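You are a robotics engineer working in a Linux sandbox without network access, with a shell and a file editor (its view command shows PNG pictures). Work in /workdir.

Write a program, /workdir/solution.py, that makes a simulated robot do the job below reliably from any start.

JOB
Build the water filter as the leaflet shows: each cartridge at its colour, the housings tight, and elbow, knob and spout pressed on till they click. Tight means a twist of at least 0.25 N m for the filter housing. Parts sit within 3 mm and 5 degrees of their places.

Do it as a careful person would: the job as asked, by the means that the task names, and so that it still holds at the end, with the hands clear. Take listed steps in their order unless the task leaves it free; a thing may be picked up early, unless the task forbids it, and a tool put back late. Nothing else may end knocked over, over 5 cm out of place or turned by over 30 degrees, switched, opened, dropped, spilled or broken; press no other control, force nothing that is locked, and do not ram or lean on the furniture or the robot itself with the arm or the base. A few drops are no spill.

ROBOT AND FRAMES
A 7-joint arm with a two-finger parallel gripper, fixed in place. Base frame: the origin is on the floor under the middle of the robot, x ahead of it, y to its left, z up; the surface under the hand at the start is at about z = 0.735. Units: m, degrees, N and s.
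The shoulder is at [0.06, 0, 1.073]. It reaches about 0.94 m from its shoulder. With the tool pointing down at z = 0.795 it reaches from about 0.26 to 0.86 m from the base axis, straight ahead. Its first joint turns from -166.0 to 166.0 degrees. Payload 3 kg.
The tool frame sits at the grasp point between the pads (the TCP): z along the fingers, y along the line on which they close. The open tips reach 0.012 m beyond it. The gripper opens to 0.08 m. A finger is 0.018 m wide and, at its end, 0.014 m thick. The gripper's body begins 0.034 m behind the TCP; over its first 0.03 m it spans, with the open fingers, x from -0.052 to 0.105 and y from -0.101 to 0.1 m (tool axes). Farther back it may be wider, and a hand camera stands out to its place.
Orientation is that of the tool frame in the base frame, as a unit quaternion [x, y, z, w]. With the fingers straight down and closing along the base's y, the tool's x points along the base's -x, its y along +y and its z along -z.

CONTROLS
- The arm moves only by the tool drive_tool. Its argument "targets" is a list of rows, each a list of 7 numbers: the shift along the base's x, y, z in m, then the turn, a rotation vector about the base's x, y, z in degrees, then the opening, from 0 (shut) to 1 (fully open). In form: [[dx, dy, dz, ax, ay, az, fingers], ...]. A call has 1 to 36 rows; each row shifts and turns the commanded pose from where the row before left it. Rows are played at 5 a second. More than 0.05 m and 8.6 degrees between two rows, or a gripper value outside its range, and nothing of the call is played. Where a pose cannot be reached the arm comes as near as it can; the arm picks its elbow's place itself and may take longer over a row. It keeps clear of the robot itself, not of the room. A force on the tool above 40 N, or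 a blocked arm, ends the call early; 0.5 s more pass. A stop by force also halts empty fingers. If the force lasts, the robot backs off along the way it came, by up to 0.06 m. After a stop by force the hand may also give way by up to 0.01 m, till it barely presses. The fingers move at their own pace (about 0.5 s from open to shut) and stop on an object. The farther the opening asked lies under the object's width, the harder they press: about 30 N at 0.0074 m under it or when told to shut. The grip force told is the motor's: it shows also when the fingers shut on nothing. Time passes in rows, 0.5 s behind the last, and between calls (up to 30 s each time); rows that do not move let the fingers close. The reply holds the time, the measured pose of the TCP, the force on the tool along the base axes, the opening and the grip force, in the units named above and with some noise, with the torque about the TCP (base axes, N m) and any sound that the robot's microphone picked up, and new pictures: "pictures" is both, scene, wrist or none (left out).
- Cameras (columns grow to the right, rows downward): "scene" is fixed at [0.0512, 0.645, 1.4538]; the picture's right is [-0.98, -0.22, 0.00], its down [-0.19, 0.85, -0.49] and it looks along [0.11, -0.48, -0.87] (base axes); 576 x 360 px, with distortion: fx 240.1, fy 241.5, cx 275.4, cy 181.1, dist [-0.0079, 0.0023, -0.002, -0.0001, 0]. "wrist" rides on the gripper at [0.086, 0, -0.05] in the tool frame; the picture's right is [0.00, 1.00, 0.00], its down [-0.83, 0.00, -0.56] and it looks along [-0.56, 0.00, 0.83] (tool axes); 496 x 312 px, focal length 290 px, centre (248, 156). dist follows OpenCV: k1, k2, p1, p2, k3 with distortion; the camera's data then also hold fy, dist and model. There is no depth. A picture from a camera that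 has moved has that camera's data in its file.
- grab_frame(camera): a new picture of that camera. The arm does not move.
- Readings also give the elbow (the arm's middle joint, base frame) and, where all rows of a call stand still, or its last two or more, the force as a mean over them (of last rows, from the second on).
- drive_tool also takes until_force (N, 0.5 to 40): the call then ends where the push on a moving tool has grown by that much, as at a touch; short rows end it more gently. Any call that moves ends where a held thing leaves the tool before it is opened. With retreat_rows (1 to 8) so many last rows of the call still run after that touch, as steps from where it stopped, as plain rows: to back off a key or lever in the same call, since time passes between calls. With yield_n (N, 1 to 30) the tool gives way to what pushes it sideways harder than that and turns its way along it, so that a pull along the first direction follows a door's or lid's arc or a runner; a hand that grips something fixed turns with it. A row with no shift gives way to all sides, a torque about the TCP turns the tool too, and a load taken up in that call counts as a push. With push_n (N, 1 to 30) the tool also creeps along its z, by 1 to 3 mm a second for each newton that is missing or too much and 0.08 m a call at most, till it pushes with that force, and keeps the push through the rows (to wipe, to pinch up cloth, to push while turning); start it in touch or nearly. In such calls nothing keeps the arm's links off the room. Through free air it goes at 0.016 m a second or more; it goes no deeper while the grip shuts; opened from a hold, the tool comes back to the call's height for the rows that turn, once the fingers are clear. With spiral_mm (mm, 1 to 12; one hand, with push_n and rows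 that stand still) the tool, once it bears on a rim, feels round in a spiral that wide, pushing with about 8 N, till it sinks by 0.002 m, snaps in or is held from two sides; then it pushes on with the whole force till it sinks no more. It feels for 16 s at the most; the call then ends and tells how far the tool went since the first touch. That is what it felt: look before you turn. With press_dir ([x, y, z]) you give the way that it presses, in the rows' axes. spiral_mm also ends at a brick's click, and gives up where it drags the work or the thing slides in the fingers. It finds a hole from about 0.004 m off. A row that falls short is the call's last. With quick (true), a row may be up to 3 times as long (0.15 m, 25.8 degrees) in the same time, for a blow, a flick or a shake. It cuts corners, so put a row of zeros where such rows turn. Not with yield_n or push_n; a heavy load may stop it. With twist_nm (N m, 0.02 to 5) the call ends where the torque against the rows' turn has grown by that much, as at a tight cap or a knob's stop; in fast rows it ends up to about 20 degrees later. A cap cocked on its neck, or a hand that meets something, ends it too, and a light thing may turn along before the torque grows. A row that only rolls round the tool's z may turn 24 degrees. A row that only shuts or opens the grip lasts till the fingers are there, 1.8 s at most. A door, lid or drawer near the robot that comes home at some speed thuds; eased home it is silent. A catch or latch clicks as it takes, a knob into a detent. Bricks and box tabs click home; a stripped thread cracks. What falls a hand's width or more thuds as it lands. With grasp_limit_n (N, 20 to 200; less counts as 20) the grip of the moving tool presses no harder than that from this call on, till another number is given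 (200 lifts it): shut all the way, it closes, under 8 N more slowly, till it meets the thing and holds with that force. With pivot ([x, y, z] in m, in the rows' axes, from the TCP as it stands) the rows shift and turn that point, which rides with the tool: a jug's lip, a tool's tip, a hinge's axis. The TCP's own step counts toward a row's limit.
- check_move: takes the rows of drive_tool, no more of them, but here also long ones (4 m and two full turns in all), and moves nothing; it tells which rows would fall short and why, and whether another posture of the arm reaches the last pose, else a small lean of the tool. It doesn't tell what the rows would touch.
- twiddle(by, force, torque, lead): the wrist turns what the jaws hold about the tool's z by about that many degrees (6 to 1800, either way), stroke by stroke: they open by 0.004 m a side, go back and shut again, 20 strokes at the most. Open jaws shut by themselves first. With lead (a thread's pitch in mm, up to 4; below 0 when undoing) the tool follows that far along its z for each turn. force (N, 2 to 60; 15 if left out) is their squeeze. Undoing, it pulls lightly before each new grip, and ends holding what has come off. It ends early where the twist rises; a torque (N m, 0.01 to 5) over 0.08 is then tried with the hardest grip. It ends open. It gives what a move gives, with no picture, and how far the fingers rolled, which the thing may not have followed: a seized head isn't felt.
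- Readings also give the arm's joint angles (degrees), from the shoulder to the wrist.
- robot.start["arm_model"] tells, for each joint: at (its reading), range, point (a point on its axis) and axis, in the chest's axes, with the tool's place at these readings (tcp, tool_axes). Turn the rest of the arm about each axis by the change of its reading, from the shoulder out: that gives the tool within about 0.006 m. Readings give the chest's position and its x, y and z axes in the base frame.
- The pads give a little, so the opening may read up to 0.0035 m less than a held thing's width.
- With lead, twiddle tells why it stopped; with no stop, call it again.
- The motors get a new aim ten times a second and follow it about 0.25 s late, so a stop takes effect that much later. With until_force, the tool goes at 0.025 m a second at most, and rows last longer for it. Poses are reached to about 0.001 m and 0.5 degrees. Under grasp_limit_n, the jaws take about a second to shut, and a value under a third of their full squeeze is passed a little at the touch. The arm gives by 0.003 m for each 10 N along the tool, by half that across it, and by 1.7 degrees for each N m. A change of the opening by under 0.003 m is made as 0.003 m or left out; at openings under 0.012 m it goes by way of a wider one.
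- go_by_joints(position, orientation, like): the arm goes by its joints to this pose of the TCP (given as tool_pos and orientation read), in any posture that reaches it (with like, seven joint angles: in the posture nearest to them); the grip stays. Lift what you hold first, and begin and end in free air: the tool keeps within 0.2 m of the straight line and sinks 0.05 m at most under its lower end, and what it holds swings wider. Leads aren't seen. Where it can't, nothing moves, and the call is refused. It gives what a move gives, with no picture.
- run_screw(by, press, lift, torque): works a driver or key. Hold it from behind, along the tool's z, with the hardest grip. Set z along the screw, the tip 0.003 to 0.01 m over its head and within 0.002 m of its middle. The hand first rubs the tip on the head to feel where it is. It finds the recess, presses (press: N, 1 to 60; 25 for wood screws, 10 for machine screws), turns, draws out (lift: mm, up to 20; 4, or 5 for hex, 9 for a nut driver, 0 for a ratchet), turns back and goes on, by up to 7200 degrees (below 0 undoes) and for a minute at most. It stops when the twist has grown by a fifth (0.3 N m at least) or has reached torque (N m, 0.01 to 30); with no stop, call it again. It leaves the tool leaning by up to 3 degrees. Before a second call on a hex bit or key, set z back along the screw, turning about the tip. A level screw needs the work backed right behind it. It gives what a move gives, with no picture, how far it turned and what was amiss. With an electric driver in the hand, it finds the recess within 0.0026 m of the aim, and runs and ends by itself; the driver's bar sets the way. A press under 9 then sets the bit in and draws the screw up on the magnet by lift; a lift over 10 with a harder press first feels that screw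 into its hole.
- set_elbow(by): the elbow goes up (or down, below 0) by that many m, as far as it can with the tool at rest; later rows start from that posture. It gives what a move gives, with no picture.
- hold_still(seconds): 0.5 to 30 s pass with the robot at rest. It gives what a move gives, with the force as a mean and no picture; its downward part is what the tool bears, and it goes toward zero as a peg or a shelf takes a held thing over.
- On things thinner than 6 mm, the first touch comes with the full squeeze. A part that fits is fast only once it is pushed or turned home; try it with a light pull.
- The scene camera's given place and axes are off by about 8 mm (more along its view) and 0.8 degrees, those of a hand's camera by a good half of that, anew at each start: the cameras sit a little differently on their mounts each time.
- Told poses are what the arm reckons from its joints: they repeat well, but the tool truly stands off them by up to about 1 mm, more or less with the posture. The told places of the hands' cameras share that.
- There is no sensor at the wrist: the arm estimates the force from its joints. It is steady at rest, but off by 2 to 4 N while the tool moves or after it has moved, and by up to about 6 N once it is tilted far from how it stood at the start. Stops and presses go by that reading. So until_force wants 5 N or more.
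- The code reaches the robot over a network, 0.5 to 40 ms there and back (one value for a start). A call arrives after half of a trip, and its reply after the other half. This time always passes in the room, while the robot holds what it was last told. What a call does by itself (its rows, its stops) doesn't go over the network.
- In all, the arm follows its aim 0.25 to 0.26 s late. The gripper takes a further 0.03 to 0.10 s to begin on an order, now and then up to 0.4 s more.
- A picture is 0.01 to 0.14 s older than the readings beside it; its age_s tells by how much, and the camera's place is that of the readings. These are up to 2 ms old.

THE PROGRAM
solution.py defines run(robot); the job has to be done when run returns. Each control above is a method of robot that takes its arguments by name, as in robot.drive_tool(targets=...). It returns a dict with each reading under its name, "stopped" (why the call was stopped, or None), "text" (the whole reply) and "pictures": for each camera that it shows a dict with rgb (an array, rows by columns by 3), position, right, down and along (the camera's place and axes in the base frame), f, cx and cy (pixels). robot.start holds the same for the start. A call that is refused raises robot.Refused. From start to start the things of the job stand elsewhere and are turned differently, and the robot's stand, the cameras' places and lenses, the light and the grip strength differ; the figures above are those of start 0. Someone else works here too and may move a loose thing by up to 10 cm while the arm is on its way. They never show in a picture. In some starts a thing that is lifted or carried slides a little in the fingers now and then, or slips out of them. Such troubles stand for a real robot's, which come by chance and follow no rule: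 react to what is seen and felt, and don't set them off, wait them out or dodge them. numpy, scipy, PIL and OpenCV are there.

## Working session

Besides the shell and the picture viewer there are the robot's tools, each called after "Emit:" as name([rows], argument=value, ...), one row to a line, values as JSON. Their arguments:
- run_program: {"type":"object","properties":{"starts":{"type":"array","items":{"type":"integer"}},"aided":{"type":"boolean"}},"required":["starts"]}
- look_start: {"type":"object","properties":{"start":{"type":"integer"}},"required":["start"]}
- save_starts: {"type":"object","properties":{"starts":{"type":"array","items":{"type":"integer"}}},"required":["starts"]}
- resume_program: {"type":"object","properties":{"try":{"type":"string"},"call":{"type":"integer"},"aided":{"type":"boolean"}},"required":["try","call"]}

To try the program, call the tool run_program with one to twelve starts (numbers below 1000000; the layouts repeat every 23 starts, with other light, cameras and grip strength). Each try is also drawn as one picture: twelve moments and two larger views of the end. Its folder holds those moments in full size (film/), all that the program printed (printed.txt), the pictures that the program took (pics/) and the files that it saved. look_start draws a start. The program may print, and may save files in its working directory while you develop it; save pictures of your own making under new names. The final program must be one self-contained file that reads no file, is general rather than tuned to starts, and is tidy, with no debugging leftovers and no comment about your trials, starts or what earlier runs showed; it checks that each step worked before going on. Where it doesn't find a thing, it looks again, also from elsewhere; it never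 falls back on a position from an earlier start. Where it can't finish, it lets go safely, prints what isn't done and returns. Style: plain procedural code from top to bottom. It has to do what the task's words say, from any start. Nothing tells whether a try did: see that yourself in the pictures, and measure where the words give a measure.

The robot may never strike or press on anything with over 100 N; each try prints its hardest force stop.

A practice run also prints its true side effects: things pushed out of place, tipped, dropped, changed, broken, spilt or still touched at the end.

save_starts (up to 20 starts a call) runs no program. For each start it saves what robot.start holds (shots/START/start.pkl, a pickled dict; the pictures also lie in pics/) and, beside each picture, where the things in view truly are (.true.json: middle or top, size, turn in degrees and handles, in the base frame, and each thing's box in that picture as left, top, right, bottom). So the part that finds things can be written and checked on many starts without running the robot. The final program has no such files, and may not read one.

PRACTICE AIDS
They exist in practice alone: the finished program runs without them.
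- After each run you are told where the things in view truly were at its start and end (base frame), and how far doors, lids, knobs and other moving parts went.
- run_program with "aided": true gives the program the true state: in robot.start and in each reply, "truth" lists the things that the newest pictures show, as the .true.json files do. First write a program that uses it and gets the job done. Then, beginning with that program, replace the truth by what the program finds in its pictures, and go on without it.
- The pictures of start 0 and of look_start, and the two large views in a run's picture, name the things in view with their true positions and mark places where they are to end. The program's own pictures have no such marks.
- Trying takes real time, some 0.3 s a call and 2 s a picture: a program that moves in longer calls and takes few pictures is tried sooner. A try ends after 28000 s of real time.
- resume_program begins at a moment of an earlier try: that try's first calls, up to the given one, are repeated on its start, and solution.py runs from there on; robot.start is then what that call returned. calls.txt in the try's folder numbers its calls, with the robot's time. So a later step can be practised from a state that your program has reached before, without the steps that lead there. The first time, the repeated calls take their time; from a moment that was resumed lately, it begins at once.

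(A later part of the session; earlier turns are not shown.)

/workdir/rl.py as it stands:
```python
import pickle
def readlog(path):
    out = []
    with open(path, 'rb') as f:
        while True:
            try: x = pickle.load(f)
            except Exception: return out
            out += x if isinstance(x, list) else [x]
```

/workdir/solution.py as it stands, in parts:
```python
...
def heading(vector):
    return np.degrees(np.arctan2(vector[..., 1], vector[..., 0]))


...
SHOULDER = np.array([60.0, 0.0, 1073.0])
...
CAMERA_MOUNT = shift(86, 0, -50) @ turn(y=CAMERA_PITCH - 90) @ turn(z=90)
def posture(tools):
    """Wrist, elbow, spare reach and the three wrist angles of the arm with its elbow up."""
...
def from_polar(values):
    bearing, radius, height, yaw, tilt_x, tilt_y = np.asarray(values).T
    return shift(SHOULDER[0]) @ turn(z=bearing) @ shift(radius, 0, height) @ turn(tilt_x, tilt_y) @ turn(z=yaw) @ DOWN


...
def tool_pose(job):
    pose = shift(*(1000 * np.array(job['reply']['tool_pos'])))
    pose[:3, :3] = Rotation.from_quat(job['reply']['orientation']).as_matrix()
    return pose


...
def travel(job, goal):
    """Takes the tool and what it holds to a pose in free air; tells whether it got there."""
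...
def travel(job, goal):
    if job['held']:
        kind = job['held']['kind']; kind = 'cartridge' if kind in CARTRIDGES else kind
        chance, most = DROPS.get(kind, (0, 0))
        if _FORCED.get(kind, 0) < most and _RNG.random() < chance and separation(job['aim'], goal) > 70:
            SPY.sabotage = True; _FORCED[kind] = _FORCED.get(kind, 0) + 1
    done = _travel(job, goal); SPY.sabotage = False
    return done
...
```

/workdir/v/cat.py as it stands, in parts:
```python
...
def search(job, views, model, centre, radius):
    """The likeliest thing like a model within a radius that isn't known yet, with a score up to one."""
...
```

```bash
cd /workdir; ls runs | tail -30; tail -40 runs/035_start31/out.txt; cat t14.py t12.py t13.py
```

```text
033_start20
033_start21
033_start3
033_start4
033_start5
033_start9
034_start0
034_start10
034_start12
034_start14
034_start18
034_start19
034_start20
034_start22
034_start3
034_start5
034_start6
034_start7
035_start23
035_start24
035_start25
035_start26
035_start27
035_start28
035_start31
035_start34
035_start37
035_start41
035_start43
035_start44
   base_seen 0.96 [ 0.08  0.24 -0.25] [ 0.   -0.   -0.05]
   lower -0.5 [ 0.35 -0.58] [-1.5, 0.7, 1.9] stopped in row 20: the force on the tool changed by as much as was asked; the commanded pose now lies on the row's line, as far along as the tool got
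   base_seen 0.93 [ 0.04 -0.1  -0.07] [-0.   -0.   -0.03]
   inspect [0.86 0.87 0.6 ] 0.24 [ 0.25 -0.32 -1.  ] [ 0.05  0.11 -0.  ]
CRASH Traceback (most recent call last):
  File "solution.py", line 1952, in run
    try: _run(SPY) if not globals().get('RESUME') else _resume(SPY)
         ~~~~^^^^^
  File "solution.py", line 1908, in run
    build(job)
    ~~~~~^^^^^
  File "solution.py", line 2005, in build
    _build(job)
    ~~~~~~^^^^^
  File "solution.py", line 1892, in build
    task = install(job, tasks, part)
  File "solution.py", line 1860, in install
    if not locate(job, part):
           ~~~~~~^^^^^^^^^^^
  File "solution.py", line 1092, in locate
    if find_again(job, views, thing, 60):
       ~~~~~~~~~~^^^^^^^^^^^^^^^^^^^^^^^
  File "solution.py", line 1071, in find_again
    found = search(others, views, thing, middle_of(thing), radius)
  File "solution.py", line 910, in search
    found = [best_of(job, views, masks, model, ways, places, margin) for ways in resting_ways(kind)]
             ~~~~~~~^^^^^^^^^^^^^^^^^^^^^^^^^^^^^^^^^^^^^^^^^^^^^^^^
  File "solution.py", line 887, in best_of
    poses = (shift(*promising(job, views, masks, model['kind'], ways, places).T)[:, None] @ ways).reshape(-1, 4, 4)
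                    ~~~~~~~~~^^^^^^^^^^^^^^^^^^^^^^^^^^^^^^^^^^^^^^^^^^^^^^^^
  File "solution.py", line 880, in promising
    hint = in_batches(lambda some: belief(job, views, masks, colour, some[:, None] + core).mean(1), places, 20000)
  File "solution.py", line 74, in in_batches
    return np.concatenate([function(rows[first:first + size]) for first in range(0, len(rows), size)])
                           ~~~~~~~~^^^^^^^^^^^^^^^^^^^^^^^^^^
  File "solution.py", line 880, in <lambda>
    hint = in_batches(lambda some: belief(job, views, masks, colour, some[:, None] + core).mean(1), places, 20000)
                                   ^^^^^^^^^^^^^^^^^^^^^^^^^^^^^^^^^^^^^^^^^^^^^^^^^^^^^^^^^^^^
AttributeError: 'float' object has no attribute 'mean'

from off import *
import sys
def jobat(run,call):
    run='/workdir/runs/'+run
    job=pickle.load(open(f'{run}/job{call}.pkl','rb'))
    for t in job['things']:
        old=t['shape']; t.setdefault('doubts',[]); t['shape']=S.SHAPES[t['kind']]+[dict({'rounding':0},**p) for p in old[len(S.SHAPES[t['kind']]):]]
    L=[]
    with open(job.get('source',run)+'/log.pkl','rb') as f:
        for _ in range(12): L.append(pickle.load(f))
    job['survey']=[S.read_picture(dict(l,gripper_width=l['width'])) for l in L]
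    return job
def tell(plan):
    if not plan: return 'NONE'
    g=S.inverse(plan['pose'])@plan['tool']
    return 'ROUGH '*plan['rough']+f"w{plan['width']:.0f} cost {plan['cost']:.1f} rel {S.angle_between(g[:3,2],-S.UP):.0f} at {g[:3,3].round()} pick tilt {S.angle_between(plan['tool'][:3,2],-S.UP):.0f} "+('direct' if plan['direct'] else f"stop {plan['goal'][:3,3].round()} lean {S.angle_between(plan['goal'][:3,2],S.UP):.0f}")
TASK={k:(k,x,y) for st in S.STEPS for k,x,y in st}
if __name__=='__main__':
    job=jobat('034_start20',1050); part=S.first_of(job,'knob')
    for t in job['things']: print(t['kind'],S.middle_of(t).round(),t['pose'][2,2].round(2))
    print(S.heading(job['base']['pose'][:3,0]))
    solids=S.in_the_way(job,part); g=S.grips_for('knob'); seat=job['base']['pose']@S.seat_of(TASK['knob'])
    pick=S.efforts(S.alike_poses('knob',part['pose'])[:,None]@g['pose'],g['width'],solids,40)
    place=S.efforts(S.alike_poses('knob',seat)[:,None]@g['pose'][g['final']],g['width'][g['final']],solids,20)
    print(pick.min(0)[g['final']]); print(place.min(0))
    tools=(S.alike_poses('knob',seat)[:,None]@g['pose'][g['final']]).reshape(-1,4,4)
    print('strain ok',(S.strain(tools)<.95).sum(),len(tools))
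    for th in job['things']:
        if th is not part:
            c=np.min([S.clearance(S.raised(tools,d),S.obstacles(dict(job,things=[th])),S.BODY_POINTS) for d in (0,35,75)],0)
            print(th['kind'],((c>3.5)&(S.strain(tools)<.95)).sum())
from rl import readlog
import sys,numpy as np
for run in sys.argv[2:]:
    L=readlog(f'runs/{run}/log.pkl'); last=None
    for k,l in enumerate(L):
        for t in l['truth']:
            if t['name']==sys.argv[1]:
                s=(tuple(np.round(np.array(t['centre'])*1000/3)),round(t['tilt']/3))
                if s!=last: print(run,k,l['call'],np.round(np.array(t['centre'])*1000),t['tilt'],t['yaw'])
                last=s
    print(run,'n',len(L))
# drops: where let go, where it ended
from rl import readlog
import sys,re,numpy as np,glob
np.set_printoptions(precision=0,suppress=True,linewidth=200)
N={'sediment':'sediment cartridge','carbon':'carbon cartridge','mineral':'mineral cartridge','housing':'filter housing','seal':'housing seal','knob':'tap knob','elbow':'inlet elbow','spout':'spout'}
for run in sys.argv[2:]:
    txt=open(run+'/out.txt').read().splitlines(); L=None
    for i,l in enumerate(txt):
        m=re.match(r'!! dropped (\w+) (\d+)',l)
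        if m and m[1] in sys.argv[1].split(','):
            st=[x for x in txt[max(0,i-8):i] if 'left the tool' in x and 'stopped:' in x]
            pl=[x for x in txt[:i] if re.match(r'\[\d+ p',x)][-1]
            nx=[x for x in txt[i:] if x.startswith('[') or 'GIVEN' in x][:1]
            print(run[5:],m[1],m[2],'F' if st and 'FORCED' in st[-1] else 'nat',re.search(r'\] (\[[^\]]*\])',st[-1].split('stopped:')[1])[1] if st else '', '| from',(re.search(r"at \[.*?\] +up\S+",pl) or [pl[:50]])[0],(re.search(r'tilt \S+ h \S+',pl) or [''])[0],'| then',(re.search(r"at \[.*?\] +up\S+",nx[0]) or [nx[0][:50]])[0] if nx and 'GIVEN' not in nx[0] else 'LOST')
```

```bash
cd /workdir && grep -n '^\[\|!!' runs/035_start31/out.txt | tail -20; tail -25 runs/035_start31/trace.txt | cut -c1-220; grep -v '^   ' runs/035_start34/out.txt | cut -c1-200 | head -80
```

```text
2:[35 p14] ('seal', -90.0, 0) at [575. -90. 762.] up1.00 err [-0.08 -0.14  0.41] yaw 82.2 tilt 0/0 w8 cost 1.7 tilt 15 h 13 yaw -180 stop [708. -80. 805.] up 1.00
11:[57 p20] ('seal', -90.0, 0) at [707. -81. 798.] up0.89 err [-0.56  0.23  0.54] yaw 169.5 tilt 27/27 w55 cost 0.9 tilt 5 h 8 yaw 0 direct
22:[83 p29] ('seal', 0.0, 0) at [ 575. -179.  762.] up1.00 err [-0.26  0.26  0.3 ] yaw 78.1 tilt 0/0 w8 cost 1.7 tilt 15 h 13 yaw -180 stop [ 707. -170.  805.] up 1.00
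31:[105 p35] ('seal', 0.0, 0) at [ 706. -171.  798.] up0.88 err [0.07 0.27 0.83] yaw 168.4 tilt 28/28 w55 cost 0.9 tilt 10 h 8 yaw 0 direct
42:[131 p44] ('seal', 90.0, 0) at [575.  -2. 762.] up1.00 err [-0.08 -0.13  0.2 ] yaw 91.2 tilt 0/0 w8 cost 2.1 tilt 10 h 13 yaw 0 stop [ 712. -241.  805.] up 1.00
51:[153 p50] ('seal', 90.0, 0) at [ 712. -240.  798.] up0.88 err [0.   0.4  0.88] yaw 26.5 tilt 28/27 w55 cost 1.1 tilt -15 h 8 yaw 0 direct
62:[185 p59] ('carbon', 0.0, 0) at [ 535. -417.  796.] up1.00 err [-0.45 -0.11  0.62] yaw -133.7 tilt 0/0 w33 cost 0.0 tilt 5 h 79 yaw 0 direct
195 2r d[ 0.2  0.2 -9.8] a[ 0.  -0.1 -0.1] o0 {'until_force': 7.0} -> p[ 709.9 -160.5  912.6] q[-141  -79   94   88   76   91  -33] f[-1.6, 0.8, 2.2] w32.7 g25.2  
196 1r d[0. 0. 0.] a[0. 0. 0.] o0 {'pictures': 'wrist'} -> p[ 710.  -160.4  912.8] q[-141  -79   94   88   76   91  -33] f[-1.4, 1.0, 2.3] w32.7 g25.0  
197 1r d[-0.5  0.3 -0.1] a[ 0.1  0.4 -0.1] o0  -> p[ 710.  -159.5  912.8] q[-141  -79   94   88   76   91  -33] f[-1.0, 0.7, 1.9] w32.7 g24.5  
198 30r d[ -0.1  -0.2 -59.2] a[ 0.1  0.1 -0.1] o0 {'until_force': 7.0} -> p[ 709.6 -160.4  877.8] q[-141  -80   96   89   77   88  -33] f[-1.5, 0.7, 1.9] w32.7 g25.2 stopped in row 20: the force on the tool changed by as
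199 1r d[0. 0. 0.] a[0. 0. 0.] o55  -> p[ 709.6 -160.   877.7] q[-141  -80   96   88   77   88  -33] f[-1.9, 0.8, 1.3] w55.6 g0.0  
200 5r d[ 0.   0.  50.3] a[0. 0. 0.] o55  -> p[ 709.4 -160.3  927.7] q[-141  -77   94   87   74   92  -33] f[-1.5, 0.2, -0.9] w55.6 g0.0  
201 5r d[-71.1  17.6  75.2] a[ -2.8 -10.9   1.1] o55  -> p[ 638.4 -142.4 1003.3] q[-122  -74   82  112   76   86  -42] f[-1.4, -0.6, 1.2] w55.6 g0.1  
202 1r d[0. 0. 0.] a[0. 0. 0.] o55 {'pictures': 'wrist'} -> p[ 638.7 -142.4 1003.3] q[-122  -74   82  112   76   86  -42] f[-1.3, -0.5, 1.1] w55.6 g0.0  
203 19r d[ 72.8 -90.9  -0.1] a[  2.2   1.8 104.9] o55  -> p[ 712.  -233.6 1003.1] q[-152  -64   98   81   66   91 -142] f[-1.9, 0.3, 0.9] w55.6 g0.0  
204 1r d[0. 0. 0.] a[0. 0. 0.] o55 {'pictures': 'wrist'} -> p[ 711.9 -233.6 1003.2] q[-152  -64   98   81   66   91 -142] f[-2.2, 0.3, 1.0] w55.6 g0.1  
205 15r d[-251.7 -317.1  -97.6] a[  0.1  -0.  -36.5] o55  -> p[ 636.6 -373.9 1003.7] q[-164  -72   90   82   76   98 -143] f[-1.8, -0.3, -0.1] w55.6 g0.1  
206 11r d[-176.5 -176.8  -98.2] a[ -0.1   0.  -22.3] o55  -> p[ 635.6 -374.9 1003.2] q[-164  -72   90   82   76   97 -143] f[-1.7, 0.4, 0.7] w55.6 g0.1  
207 11r d[-175.5 -175.8  -97.7] a[  0.2   0.1 -22.3] o55  -> p[ 635.  -376.  1003.1] q[-164  -72   90   82   76   97 -143] f[-1.2, 0.6, 0.7] w55.6 g0.1  
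208 28r d[-163.  -105.1  -94.1] a[  -3.2    6.8 -142.2] o55  -> p[ 615.8 -391.1 1004.3] q[-164  -68   93   85   70   93 -127] f[-1.1, 0.5, 0.4] w55.6 g0.2  
209 25r d[-143.8  -90.   -95.3] a[  -3.     5.2 -123.7] o55  -> p[ 597.4 -406.  1004.6] q[-164  -71   89   87   73   94 -112] f[-0.3, 0.9, -0.3] w55.6 g0.1  
210 22r d[-125.4  -75.1  -95.6] a[  -2.2    3.7 -105.7] o55  -> p[ 586.8 -413.2 1004.9] q[-164  -66   93   89   69   90 -102] f[-0.7, 0.1, 0.7] w55.6 g0.1  
211 21r d[ -64.  -143.3 -103.9] a[10.4 -0.4 98.8] o55  -> p[ 586.9 -413.1 1004.8] q[-164  -68   91   89   70   91 -103] f[-1.3, -0.5, 0.7] w55.6 g0.0  
212 21r d[ -64.1 -143.4 -103.8] a[10.4 -0.4 98.2] o55  -> p[ 586.9 -413.1 1004.7] q[-164  -68   91   89   70   91 -104] f[-1.3, -0.4, 0.4] w55.6 g0.1  
213 21r d[ -64.1 -143.4 -103.7] a[10.4 -0.4 97.7] o55  -> p[ 586.9 -413.1 1004.7] q[-164  -68   92   89   70   91 -104] f[-1.3, -0.6, 0.9] w55.6 g0.0  
214 10r d[-169.2 -131.8 -115.3] a[  7.3 -16.4  -7.8] o55  -> p[ 586.  -413.5 1005.1] q[-164  -69   90   89   71   92 -105] f[-0.9, -0.4, 0.9] w55.6 g0.0  
215 10r d[-168.3 -131.4 -115.7] a[  7.3 -16.4  -7.8] o55  -> p[ 585.1 -414.6 1004.8] q[-164  -68   91   89   70   91 -105] f[-1.4, 0.5, 1.8] w55.6 g0.1  
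216 10r d[-167.4 -130.3 -115.4] a[  7.3 -16.4  -7.8] o55  -> p[ 584.1 -414.8 1005.1] q[-164  -69   90   89   71   92 -105] f[-0.8, 0.2, 1.6] w55.6 g0.0  
217 30r d[-70.8 -60.7 -99.6] a[  -9.3    1.9 -157.2] o55  -> p[ 575.1 -423.7 1006.1] q[-164  -66   93   90   67   88  -80] f[-1.5, 0.7, -0.1] w55.6 g0.0  
218 26r d[ -61.8  -51.8 -100.6] a[  -8.3    0.8 -132.3] o55  -> p[ 568.2 -429.9 1005.9] q[-164  -65   93   91   66   87  -62] f[-1.0, 0.2, 1.1] w55.6 g0.0  
219 23r d[ -54.9  -45.6 -100.4] a[  -7.5   -0.  -113.8] o55  -> p[ 563.3 -434.  1006.2] q[-164  -70   89   92   70   90  -52] f[-0.1, 0.5, 0.3] w55.6 g0.1  
[30 p15] ('seal', -90.0, 0) at [541. 414. 762.] up1.00 err [-0.06 -0.2   0.05] yaw 48.2 tilt 0/0 w8 cost 1.9 tilt 10 h 13 yaw 0 stop [638. 545. 804.] up 1.00
[52 p21] ('seal', -90.0, 0) at [640. 544. 797.] up0.89 err [-0.37  0.49 -0.31] yaw -4.3 tilt 27/27 w55 cost 1.2 tilt 20 h 8 yaw 0 direct
[78 p30] ('seal', 0.0, 0) at [604. 351. 762.] up1.00 err [ 0.25 -0.04  0.16] yaw 48.4 tilt 0/0 w8 cost 1.9 tilt 10 h 13 yaw 0 stop [695. 477. 804.] up 1.00
[100 p36] ('seal', 0.0, 0) at [695. 476. 797.] up0.88 err [-0.31  0.17  0.14] yaw 1.6 tilt 28/28 w55 cost 1.0 tilt 20 h 8 yaw 0 direct
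[126 p45] ('seal', 90.0, 0) at [479. 476. 762.] up1.00 err [ 0.22  0.58 -0.01] yaw 49.8 tilt 0/0 w8 cost 2.8 tilt -0 h 13 yaw -180 stop [752. 408. 804.] up 1.00
!! dropped seal 134
[148 p52] ('seal', 90.0, 0) at [528. 477. 757.] up0.97 err [-0.13  0.23  0.1 ] yaw -66.5 tilt 14/14 w8 cost 1.3 tilt -10 h 13 yaw -180 stop [760. 405. 804.] up 1.00
[170 p58] ('seal', 90.0, 0) at [760. 405. 797.] up0.88 err [-0.47  0.08  0.2 ] yaw -158.9 tilt 28/28 w55 cost 2.2 tilt 15 h 8 yaw 0 direct
[197 p67] ('carbon', 0.0, 0) at [716. 171. 796.] up1.00 err [0.36 0.76 0.21] yaw 47.5 tilt 0/0 w33 cost 0.4 tilt -10 h 79 yaw 0 direct
[222 p75] ('mineral', 90.0, 0) at [762.  34. 784.] up1.00 err [0.41 0.09 0.43] yaw 80.2 tilt 0/0 w33 cost 0.4 tilt -15 h 79 yaw 0 direct
[247 p83] ('sediment', -90.0, 0) at [930. 151. 784.] up1.00 err [0.08 0.63 0.5 ] yaw -55.8 tilt 0/0 w33 cost 2.9 tilt -30 h 82 yaw 0 direct
[272 p91] ('housing', -90.0, 0) at [456. 581. 808.] up1.00 err [0.13 0.81 0.46] yaw 31.3 tilt 0/0 w52 cost 0.4 tilt -15 h 103 yaw 0 direct
[343 p101] ('housing', 0.0, 0) at [368. 629. 775.] up-0.03 err [-0.83  0.35  1.32] yaw -165.4 tilt 92/92 w52 cost 5.0 tilt 90 h 75 yaw 0 stop [270. 495. 735.] up 1.00
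[435 p140] ('housing', 0.0, 0) at [423. 774. 770.] up0.10 err [ 0.19 -0.41  1.65] yaw -175.9 tilt 84/85 w52 cost 7.6 tilt 80 h 76 yaw 0 stop [567. 114. 735.] up 1.00
[458 p146] ('housing', 0.0, 0) at [566. 115. 796.] up1.00 err [-0.07  0.14  0.89] yaw 28.8 tilt 0/0 w52 cost 0.5 tilt -15 h 103 yaw 0 direct
!! GIVEN UP [('housing', 90.0, 0)] 795
[801 p241] ('elbow', -157, 0) at [681. 323. 760.] up0.02 err [0.37 0.45 0.03] yaw 0.7 tilt 89/90 w38 cost 15.4 tilt -78 h 25 yaw -97 stop [553. 122. 748.] up 0.00
[823 p247] ('elbow', -157, 0) at [566. 113. 748.] up0.01 err [ 0.81  0.75 -0.22] yaw 1.1 tilt 89/90 w38 cost 10.2 tilt 66 h 26 yaw 77 stop [564. 117. 739.] up 0.96
[845 p253] ('elbow', -157, 0) at [562. 119. 750.] up1.00 err [-0.12  0.83 -0.02] yaw -0.1 tilt 0/0 w26 cost 3.4 tilt -30 h 24 yaw 30 direct
!! line_up: not got there elbow 854
!! insert failed elbow 854
!! dropped elbow 854
[869 p260] ('elbow', -157, 0) at [644. 394. 760.] up0.01 err [-0.32 -0.08 -0.01] yaw -0.4 tilt 89/90 ROUGH w36 cost 5.9 tilt -89 h 16 yaw 45 stop [551. 113. 748.] up 0.01
[891 p266] ('elbow', -157, 0) at [567. 114. 748.] up0.01 err [ 0.26 -0.13 -0.11] yaw -0.3 tilt 89/90 w31 cost 14.2 tilt -12 h 16 yaw -208 stop [559. 127. 748.] up 0.00
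[913 p272] ('elbow', -157, 0) at [568. 114. 748.] up-0.02 err [-0.13 -0.36 -0.26] yaw -0.5 tilt 91/90 w38 cost 8.8 tilt 66 h 26 yaw -77 stop [571. 115. 739.] up 0.96
[935 p278] ('elbow', -157, 0) at [574. 115. 751.] up1.00 err [-0.17  0.11  0.04] yaw 1.1 tilt 0/0 w26 cost 2.3 tilt -30 h 24 yaw 30 direct
!! line_up: not got there elbow 943
!! insert failed elbow 943
!! dropped elbow 943
[963 p288] ('elbow', -157, 0) at [660. 337. 760.] up-0.04 err [0.44 0.54 0.34] yaw 0.1 tilt 92/90 ROUGH w40 cost 4.8 tilt -83 h 17 yaw -77 stop [563. 129. 749.] up -0.04
[985 p294] ('elbow', -157, 0) at [560. 112. 749.] up-0.04 err [0.65 0.3  0.26] yaw 0.1 tilt 93/90 w38 cost 10.2 tilt 66 h 26 yaw 77 stop [564. 117. 739.] up 0.96
[1007 p300] ('elbow', -157, 0) at [562. 118. 750.] up1.00 err [ 0.08  0.81 -0.05] yaw -0.4 tilt 0/0 w26 cost 3.2 tilt -30 h 24 yaw 30 direct
[1056 p315] ('knob', 157, -27) at [700. 248. 756.] up1.00 err [-0.67 -0.29  0.39] yaw 51.1 tilt 0/0 w26 cost 1.5 tilt -10 h 16 yaw 0 direct
!! line_up: not got there knob 1065
!! insert failed knob 1065
!! dropped knob 1065
[1093 p328] ('knob', 157, -27) at [705. 271. 757.] up1.00 err [-0.25  0.27  0.59] yaw 71.0 tilt 0/0 w26 cost 1.5 tilt -10 h 17 yaw 0 direct
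[1121 p336] ('spout', 157, 24) at [905. 270. 846.] up0.99 err [ 1.69 -0.45 -1.17] yaw 2.8 tilt 6/6 w10 cost 1.1 tilt -20 h 165 yaw 90 direct
[1136 p343] ('spout', 157, 24) at [905. 270. 847.] up0.99 err [ 0.33  0.66 -0.27] yaw -0.6 tilt 6/6 w10 cost 0.9 tilt -20 h 165 yaw 90 direct
!! line_up: not got there spout 1145
!! insert failed spout 1145
!! dropped spout 1145
[1174 p356] ('spout', 157, 24) at [826. 256. 757.] up-0.06 err [ 0.86 -0.22 -0.05] yaw -24.2 tilt 93/93 w10 cost 18.9 tilt -60 h 111 yaw 0 stop [911. 276. 760.] up 1.00
[1191 p363] ('spout', 157, 24) at [826. 256. 757.] up-0.06 err [ 0.85 -0.38 -0.69] yaw -23.9 tilt 93/93 w10 cost 19.0 tilt -60 h 111 yaw 0 stop [911. 276. 760.] up 1.00
[1213 p369] ('spout', 157, 24) at [906. 269. 846.] up0.99 err [-1.04  1.27 -0.83] yaw -2.4 tilt 6/7 w10 cost 0.9 tilt -20 h 165 yaw 90 direct
Not done: housing
```

```bash
cd /workdir && cat > t22.py <<'E'
import re,sys,glob,numpy as np
for run in sys.argv[1:]:
    try: L=open(run+'/trace.txt').read().splitlines()
    except: continue
    Q=np.array([[int(x) for x in re.search(r' q\[([^\]]*)\]',l)[1].split()] for l in L])
    P=np.array([[float(x) for x in re.search(r' p\[([^\]]*)\]',l)[1].split()] for l in L])
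    b=np.degrees(np.arctan2(P[:,1],P[:,0]-60))
    d=Q[:,0]-b
    print(run[5:],'q1',Q[:,0].min(),Q[:,0].max(),'q2',Q[:,1].min(),Q[:,1].max(),'q3',Q[:,2].min(),Q[:,2].max(),'q5',Q[:,4].min(),Q[:,4].max(),'n|q3|>60',(abs(Q[:,2])>60).sum(),len(Q))
E
python3 t22.py runs/03[345]_*; sed -n '1,200p' runs/035_start31/trace.txt | awk '{print}' | grep -o '^[0-9]* [0-9]*r\|p\[[^]]*\] q\[[^]]*\]' | paste - - | awk 'NR<40 || NR%6==0'
```

```text
033_start1 q1 -65 79 q2 -27 80 q3 -55 117 q5 -91 31 n|q3|>60 90 686
033_start10 q1 -71 55 q2 -33 88 q3 -19 81 q5 -83 24 n|q3|>60 188 998
033_start14 q1 -147 81 q2 -78 81 q3 -33 144 q5 -62 73 n|q3|>60 183 624
033_start16 q1 -87 62 q2 -18 86 q3 -38 121 q5 -90 22 n|q3|>60 73 648
033_start17 q1 -120 88 q2 -16 74 q3 -29 144 q5 -81 18 n|q3|>60 3 638
033_start19 q1 -58 74 q2 -24 81 q3 -44 79 q5 -96 88 n|q3|>60 32 789
033_start20 q1 -78 40 q2 -15 82 q3 -23 98 q5 -61 50 n|q3|>60 40 570
033_start21 q1 -57 76 q2 -20 83 q3 -41 74 q5 -77 47 n|q3|>60 29 676
033_start3 q1 -71 99 q2 -22 67 q3 -86 26 q5 -46 82 n|q3|>60 33 659
033_start4 q1 -144 68 q2 -78 71 q3 -49 152 q5 -45 80 n|q3|>60 293 674
033_start5 q1 -64 80 q2 -20 77 q3 -21 78 q5 -85 20 n|q3|>60 63 688
033_start9 q1 -72 74 q2 -34 84 q3 -39 83 q5 -82 57 n|q3|>60 48 671
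034_start0 q1 -55 127 q2 -37 81 q3 -47 68 q5 -85 100 n|q3|>60 145 1652
034_start10 q1 -69 67 q2 -44 86 q3 -18 77 q5 -80 27 n|q3|>60 100 876
034_start12 q1 -96 88 q2 -31 86 q3 -32 120 q5 -81 56 n|q3|>60 103 1243
034_start14 q1 -156 80 q2 -61 80 q3 -35 144 q5 -90 62 n|q3|>60 156 1992
034_start18 q1 -57 82 q2 -23 71 q3 -34 68 q5 -71 62 n|q3|>60 7 1726
034_start19 q1 -155 59 q2 -87 81 q3 -44 138 q5 -108 92 n|q3|>60 645 1249
034_start20 q1 -50 80 q2 -30 76 q3 -42 71 q5 -91 65 n|q3|>60 23 2220
034_start22 q1 -132 77 q2 -67 90 q3 -30 158 q5 -73 75 n|q3|>60 234 1196
034_start3 q1 -79 127 q2 -31 68 q3 -93 34 q5 -40 83 n|q3|>60 53 1757
034_start5 q1 -60 164 q2 -83 84 q3 -129 76 q5 -75 67 n|q3|>60 157 1881
034_start6 q1 -122 78 q2 -15 85 q3 -22 114 q5 -89 29 n|q3|>60 128 820
034_start7 q1 -40 60 q2 -34 84 q3 -16 86 q5 -107 35 n|q3|>60 92 1018
035_start23 q1 -45 88 q2 -36 78 q3 -34 74 q5 -87 96 n|q3|>60 35 784
035_start24 q1 -82 87 q2 -27 77 q3 -56 144 q5 -77 36 n|q3|>60 80 1132
035_start25 q1 -111 54 q2 -16 89 q3 -32 138 q5 -81 29 n|q3|>60 56 891
035_start26 q1 -38 164 q2 -91 75 q3 -141 -31 q5 -82 86 n|q3|>60 654 833
035_start27 q1 -75 74 q2 -18 85 q3 -43 76 q5 -84 66 n|q3|>60 54 1031
035_start28 q1 -148 101 q2 -77 70 q3 -58 141 q5 -83 109 n|q3|>60 347 819
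035_start31 q1 -164 -12 q2 -84 -5 q3 20 124 q5 2 88 n|q3|>60 213 219
035_start34 q1 0 164 q2 -83 92 q3 -105 42 q5 -72 100 n|q3|>60 210 1232
035_start37 q1 -160 82 q2 -88 81 q3 -28 143 q5 -61 94 n|q3|>60 365 806
035_start41 q1 -55 76 q2 -40 76 q3 -31 69 q5 -78 63 n|q3|>60 18 1038
035_start43 q1 -155 51 q2 -86 85 q3 -31 144 q5 -66 121 n|q3|>60 630 1093
035_start44 q1 -70 76 q2 -16 78 q3 -31 75 q5 -77 54 n|q3|>60 16 811
1 11r	p[ 422.  -303.1 1181.1] q[-62 -14  20 116   4  82  -4]
2 1r	p[ 421.8 -303.3 1181. ] q[-62 -14  20 116   4  82  -4]
3 12r	p[ 524.7   82.5 1181.7] q[-40 -19  44 116  13  83 -11]
4 1r	p[ 524.9   82.  1181.6] q[-40 -19  44 116  13  83 -11]
5 12r	p[ 295.7  408.7 1181.2] q[-12 -31  58 116  24  87 -21]
6 1r	p[ 296.1  408.5 1181.1] q[-12 -31  58 116  25  87 -21]
7 20r	p[ 542.7  227.1 1036.6] q[-72 -15  92 122  21  62  38]
8 1r	p[ 542.6  227.3 1036.8] q[-72 -15  92 122  21  62  38]
9 17r	p[ 588.8   67.7 1037.1] q[-94  -5 101 122   2  60 -56]
10 1r	p[ 589.1   67.3 1037.2] q[-94  -5 100 122   2  60 -56]
11 7r	p[ 622.1 -117.9 1034.3] q[-121  -17  109  117    2   55  -96]
12 1r	p[ 622.  -118.4 1034.4] q[-121  -17  109  117    2   55  -96]
13 18r	p[ 646.2  -99.4 1010.4] q[-142  -47  114   86   34   99  -23]
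14 1r	p[ 646.3  -99.1 1010.6] q[-142  -47  114   86   34   99  -23]
15 14r	p[647.4 -78.9 976.8] q[-122  -49   99  110   55   74   32]
16 1r	p[647.3 -78.8 977. ] q[-122  -49   99  110   55   74   32]
17 7r	p[ 639.6 -201.  1034.6] q[-141  -45   99  100   57   86   46]
18 1r	p[ 639.6 -200.9 1034.6] q[-141  -45   99  100   57   86   46]
19 6r	p[ 624.2 -380.4 1037.2] q[-164  -67   90   81   69   97   20]
20 1r	p[ 624.2 -380.3 1037.5] q[-164  -67   90   81   69   97   20]
21 17r	p[ 624.2 -380.3 1037.5] q[-164  -67   90   81   69   97   20]
22 17r	p[ 624.  -381.2 1037.5] q[-164  -67   90   81   69   97   19]
23 16r	p[ 622.2 -382.7 1037.5] q[-164  -67   90   82   69   97   17]
24 16r	p[ 622.4 -382.5 1040.4] q[-164  -67   90   82   68   97   16]
25 16r	p[ 620.6 -383.8 1046.4] q[-164  -68   88   81   70   98   13]
26 15r	p[ 617.5 -387.8 1046.7] q[-164  -68   88   82   69   97    9]
27 17r	p[ 476.4 -278.1  982.9] q[-127  -61   80  134   73   76  -89]
28 1r	p[ 476.5 -278.1  983.3] q[-127  -61   80  134   73   76  -89]
29 13r	p[583.6 -80.7 852.7] q[-112  -75  100  120   66   72  -96]
30 1r	p[583.4 -80.2 852.1] q[-112  -75  100  120   67   72  -96]
31 18r	p[ 605.6 -116.6  842.7] q[-140  -58  114  105   57   82 -190]
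32 1r	p[ 605.7 -116.3  842.9] q[-140  -57  114  105   57   82 -189]
33 36r	p[576.7 -74.3 851.1] q[-109  -79   97  126   82   75   13]
34 4r	p[573.4 -70.9 851.3] q[-107  -80   97  128   83   74   32]
35 1r	p[573.3 -70.9 851.3] q[-107  -80   97  128   83   74   32]
36 1r	p[573.4 -70.9 851.3] q[-107  -80   97  128   83   74   32]
37 16r	p[ 574.9 -115.1  797.2] q[-126  -75  105  114   71   80  -46]
38 1r	p[ 574.8 -115.   797.2] q[-126  -75  105  114   71   80  -45]
39 7r	p[ 573.4 -115.   771.8] q[-127  -76  108  113   73   78  -46]
42 4r	p[ 573.4 -114.9  803.4] q[-125  -74  105  114   70   80  -45]
48 3r	p[ 707.5 -105.3  825.6] q[-142  -77  107   82   66   88  -32]
54 17r	p[ 692.7 -118.8  885. ] q[-140  -59  110  103   80   77 -125]
60 1r	p[706.8 -82.9 845.3] q[-142  -62  115   98   81   78 -131]
66 1r	p[709.8 -69.7 813.4] q[-130  -74  110   97   71   67 -115]
72 1r	p[709.1 -70.4 795.2] q[-130  -76  111   97   72   64 -115]
78 15r	p[ 586.2 -201.9  849.2] q[-142  -56  111  113   64   72 -177]
84 1r	p[ 576.7 -159.5  850.9] q[-119  -80   97  124   82   74   33]
90 4r	p[ 575.7 -203.2  804.4] q[-137  -75  106  109   67   79  -54]
96 3r	p[ 702.4 -194.   826.7] q[-153  -78  107   76   66   90  -30]
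102 17r	p[ 698.5 -202.7  887.2] q[-152  -60  113   93   72   79 -132]
108 1r	p[ 705.9 -173.1  845.6] q[-150  -63  116   94   78   76 -128]
114 1r	p[ 710.3 -159.3  812.2] q[-139  -76  110   92   66   66 -110]
120 1r	p[ 709.  -160.2  795. ] q[-140  -78  111   92   67   65 -110]
126 7r	p[583.4 -12.  852. ] q[-114  -70   99  118   75   87   -3]
132 1r	p[553.1 -37.3 843.2] q[-113  -51  105  136   88   65 -127]
138 4r	p[570.   21.1 803.7] q[-107  -68  107  122   70   70  -55]
144 3r	p[ 720.3 -216.9  825.5] q[-157  -77  109   74   66   85  -30]
150 23r	p[ 637.2 -254.4  962.3] q[-140  -59   98  106   67   73  -72]
156 1r	p[ 712.7 -237.6  845.4] q[-148  -70  113   90   56   61 -122]
162 1r	p[ 710.1 -250.4  814.7] q[-162  -64  124   88   73   68 -120]
168 1r	p[ 710.1 -249.6  795.6] q[-161  -68  121   87   78   68 -121]
174 9r	p[ 532.6 -382.   920.5] q[-152  -73   93  108   75   81    7]
180 14r	p[ 519.9 -440.6  918.1] q[-164  -78   92  101   81   89 -149]
186 1r	p[ 494.1 -397.2  917.6] q[-151  -82   88  116   86   85  -61]
192 4r	p[ 534.7 -417.2  857.9] q[-162  -81   96   99   80   86  -35]
198 30r	p[ 709.6 -160.4  877.8] q[-141  -80   96   89   77   88  -33]
```

```bash
cd /workdir && cat > t23.py <<'E'
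import re,sys,glob,numpy as np
from scipy.spatial.transform import Rotation as R
import matplotlib
E
python3 -c "import matplotlib" ; cat > t23.py <<'E'
import re,sys,glob,numpy as np,cv2
def load(run):
    L=open(run+'/trace.txt').read().splitlines()
    Q=np.array([[int(x) for x in re.search(r' q\[([^\]]*)\]',l)[1].split()] for l in L])
    P=np.array([[float(x) for x in re.search(r' p\[([^\]]*)\]',l)[1].split()] for l in L])
    return Q,P
if __name__=='__main__':
  ims=[]
  for run in sys.argv[1:]:
    Q,P=load(run); b=np.degrees(np.arctan2(P[:,1],P[:,0]-60))
    im=np.full((150,1400,3),255,np.uint8); cv2.line(im,(0,75),(1400,75),(200,200,200))
    for v,c in((Q[:,0]-b,(255,0,0)),(Q[:,1],(0,160,0)),(Q[:,2],(0,0,255))):
        pts=np.c_[np.arange(len(v))*2,75-v*0.42].astype(np.int32); cv2.polylines(im,[pts],False,c)
    cv2.putText(im,run[5:],(1250,15),0,.45,(0,0,0)); im[-1]=0; ims.append(im)
  cv2.imwrite('v/a.png',np.vstack(ims))
E
python3 t23.py runs/033_start{1,4,14,16,20} runs/035_start{26,28,34}; python3 - <<'E'
import pickle,glob
for s in range(0,40):
    st=pickle.load(open(f'/workdir/shots/{s}/start.pkl','rb')); print(s,st['joint angles'],st['tool_pos'],st.get('chest position'))
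E
```

```text
0 [23.1, -29.6, 1.5, 153.6, 0.8, 56.1, 23.9] [0.3944, 0.1533, 1.0351] [-0.0001, 0.0001, 1.073]
1 [73.2, -15.0, 11.9, 145.9, 4.1, 49.0, 82.2] [0.0967, 0.4289, 1.0016] [0.0, 0.0001, 1.073]
2 [11.0, -22.1, 1.3, 147.9, 0.6, 54.2, 11.8] [0.4557, 0.0866, 1.0319] [0.0001, 0.0002, 1.0731]
3 [8.8, -19.3, 0.1, 143.4, 0.0, 55.8, 8.8] [0.4808, 0.0655, 1.0442] [0.0001, 0.0001, 1.0729]
4 [57.3, -6.0, 0.1, 135.5, 0.0, 50.5, 57.4] [0.3217, 0.4095, 1.0083] [0.0002, -0.0001, 1.0731]
5 [4.5, -18.8, 0.2, 139.6, 0.1, 59.2, 4.7] [0.4947, 0.0356, 1.0662] [-0.0001, -0.0002, 1.0731]
6 [-0.7, -17.6, -11.4, 145.2, -4.3, 52.3, -8.8] [0.476, -0.0907, 1.021] [0.0001, 0.0003, 1.073]
7 [-6.8, -31.4, -0.8, 144.9, -0.5, 66.5, -7.3] [0.4356, -0.0511, 1.1013] [-0.0, 0.0, 1.073]
8 [-38.8, -13.7, -1.7, 144.5, -0.4, 49.2, -39.9] [0.3932, -0.2841, 1.0044] [0.0001, -0.0, 1.0731]
9 [32.8, -28.2, 0.6, 142.4, 0.3, 65.8, 33.2] [0.3899, 0.2183, 1.1013] [-0.0, 0.0001, 1.073]
10 [-3.2, -32.8, -1.5, 146.0, -0.8, 66.8, -4.1] [0.4303, -0.0318, 1.1011] [-0.0001, -0.0002, 1.073]
11 [26.1, -34.2, -4.3, 153.6, -2.8, 60.5, 23.9] [0.3897, 0.1298, 1.0565] [0.0, 0.0001, 1.073]
12 [22.4, -12.6, 0.7, 143.5, 0.2, 49.1, 23.1] [0.4678, 0.1741, 1.0032] [-0.0002, -0.0, 1.0731]
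13 [79.2, -13.0, 0.3, 132.5, 0.1, 60.4, 79.4] [0.1455, 0.4646, 1.0751] [-0.0001, 0.0002, 1.073]
14 [23.1, -10.6, 1.2, 127.5, 0.2, 63.1, 24.0] [0.507, 0.2024, 1.0917] [0.0, 0.0, 1.0731]
15 [52.6, -0.1, 0.2, 128.7, 0.0, 51.4, 52.8] [0.3754, 0.4151, 1.0074] [-0.0001, 0.0001, 1.0732]
16 [33.4, -13.2, 0.0, 143.4, -0.2, 49.8, 33.5] [0.4295, 0.2437, 1.0074] [-0.0, -0.0, 1.073]
17 [17.6, -36.2, 0.3, 149.5, 0.2, 66.7, 17.8] [0.3959, 0.1091, 1.0935] [0.0002, -0.0001, 1.0729]
18 [25.2, -20.3, 0.0, 151.5, 0.0, 48.8, 25.2] [0.4211, 0.1692, 0.9997] [-0.0001, 0.0003, 1.073]
19 [44.0, -23.6, 1.1, 138.2, 0.5, 65.4, 44.8] [0.3563, 0.2987, 1.1039] [-0.0003, 0.0001, 1.0732]
20 [7.2, -27.4, 1.3, 142.1, 0.5, 65.1, 8.1] [0.4555, 0.0593, 1.0991] [-0.0002, 0.0001, 1.0731]
21 [40.7, -13.0, 0.9, 144.6, 0.2, 48.4, 41.6] [0.3883, 0.2911, 0.9987] [0.0, 0.0001, 1.0732]
22 [16.7, -16.9, 0.9, 145.2, 0.3, 51.7, 17.4] [0.4676, 0.1299, 1.0193] [-0.0001, -0.0, 1.073]
23 [26.0, -30.6, 1.8, 153.0, 1.2, 57.6, 26.9] [0.3837, 0.1712, 1.0434] [-0.0001, -0.0001, 1.0728]
24 [60.7, -33.0, 0.4, 155.2, 0.3, 57.8, 60.9] [0.2308, 0.3096, 1.0406] [0.0, -0.0, 1.0729]
25 [22.9, -26.1, 1.1, 146.7, 0.6, 59.5, 23.7] [0.4207, 0.1618, 1.0615] [-0.0, -0.0001, 1.0731]
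26 [61.1, -45.8, -38.2, 154.1, -28.7, 67.6, 44.1] [0.3822, 0.116, 1.0532] [0.0001, -0.0001, 1.073]
27 [35.8, -12.1, 0.1, 142.5, 0.0, 49.6, 35.9] [0.4235, 0.2624, 1.0064] [-0.0, -0.0001, 1.073]
28 [78.8, -12.9, 1.7, 134.2, 0.5, 58.7, 80.3] [0.1366, 0.4626, 1.0634] [0.0001, 0.0, 1.073]
29 [75.0, -24.3, 8.3, 145.5, 4.0, 58.6, 80.5] [0.1047, 0.4029, 1.058] [-0.0, 0.0002, 1.0731]
30 [58.0, -4.2, 1.9, 120.8, 0.1, 63.6, 59.8] [0.3238, 0.4561, 1.0894] [0.0, -0.0001, 1.0731]
31 [-67.0, -23.6, -1.2, 145.6, -0.6, 58.0, -67.8] [0.2104, -0.3776, 1.055] [0.0001, -0.0001, 1.073]
32 [26.8, -7.1, -37.4, 134.7, -5.5, 51.1, -6.9] [0.5397, -0.0933, 1.0099] [-0.0001, 0.0001, 1.073]
33 [22.3, -16.2, 1.0, 145.1, 0.4, 51.1, 23.1] [0.4547, 0.1701, 1.0158] [0.0001, -0.0001, 1.073]
34 [71.1, -27.5, 0.9, 141.6, 0.5, 65.8, 71.7] [0.1831, 0.3802, 1.1022] [0.0001, 0.0001, 1.0731]
35 [24.1, -38.2, -1.0, 148.7, -0.7, 69.5, 23.6] [0.3787, 0.1349, 1.1082] [-0.0002, -0.0001, 1.0728]
36 [49.5, -17.9, 0.0, 137.4, 0.0, 60.4, 49.6] [0.3484, 0.3381, 1.0745] [-0.0001, 0.0, 1.073]
37 [17.1, -35.5, 0.4, 151.5, 0.3, 63.9, 17.3] [0.3967, 0.1064, 1.0768] [0.0, 0.0, 1.0731]
38 [63.0, -27.6, 0.9, 146.6, 0.4, 61.0, 63.5] [0.2322, 0.3507, 1.0703] [-0.0001, 0.0001, 1.073]
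39 [79.4, -28.6, 0.4, 145.2, 0.2, 63.4, 79.7] [0.129, 0.3836, 1.0847] [0.0001, -0.0002, 1.0732]Traceback (most recent call last):
  File "<string>", line 1, in <module>
    import matplotlib
ModuleNotFoundError: No module named 'matplotlib'
```

View /workdir/v/a.png

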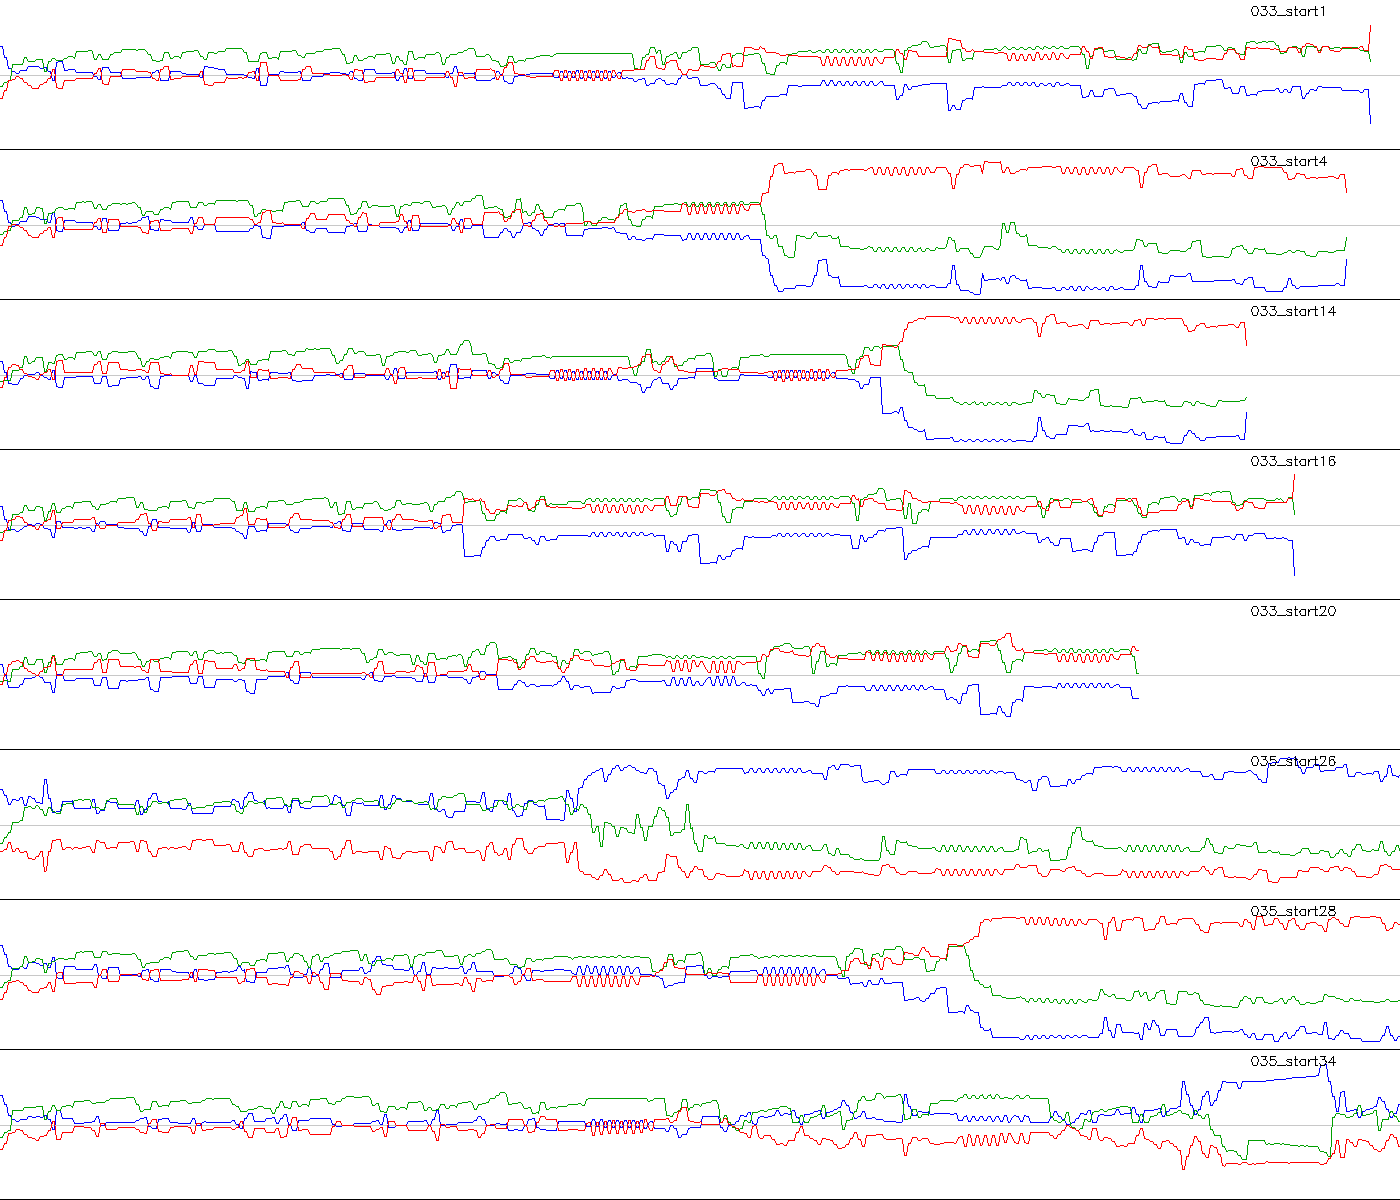

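```bash
cd /workdir && cp -r src src_bak8 && cat src/[0-9]*.py > solution.py && cat >> solution.py <<'E'

def run(robot):
    np.set_printoptions(precision=1, suppress=True, linewidth=200)
    job = {'robot': robot, 'reply': robot.start, 'opening': 80.0, 'held': None, 'sounds': '', 'mount': CAMERA_MOUNT, 'things': []}
    job['aim'] = tool_pose(job)
    def tell(tag, r):
        job['reply'] = r
        print(tag, r['t'], r['tool_pos'], r['orientation'], r['joint angles'], r['elbow'], 'model', posture(tool_pose(job))['elbow'], r.get('stopped'), '|', r['text'][:160].replace('\n', ' '))
    tell('start', robot.start)
    for by in (0.1, 0.3, 0.3):
        try: tell(f'elbow {by}', robot.set_elbow(by=by))
        except robot.Refused as e: print('refused', e)
    job['aim'] = tool_pose(job)
    b = heading(job['aim'][:3, 3] - SHOULDER)
    goal = from_polar([b, 450, 1150, 0, 0, 0])
    travel(job, goal); tell('travelled', job['reply'])
    try: tell('joints', robot.go_by_joints(position=list(goal[:3, 3] / 1000), orientation=list(Rotation.from_matrix(goal[:3, :3]).as_quat()), like=[b, -15, 0, 125, 0, 70, b]))
    except robot.Refused as e: print('refused', e)
    tell('pause', robot.drive_tool(targets=[[0, 0, 0, 0, 0, 0, 1]]))
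    print(goal[:3, 3])
E
```

```text
(no output)
```

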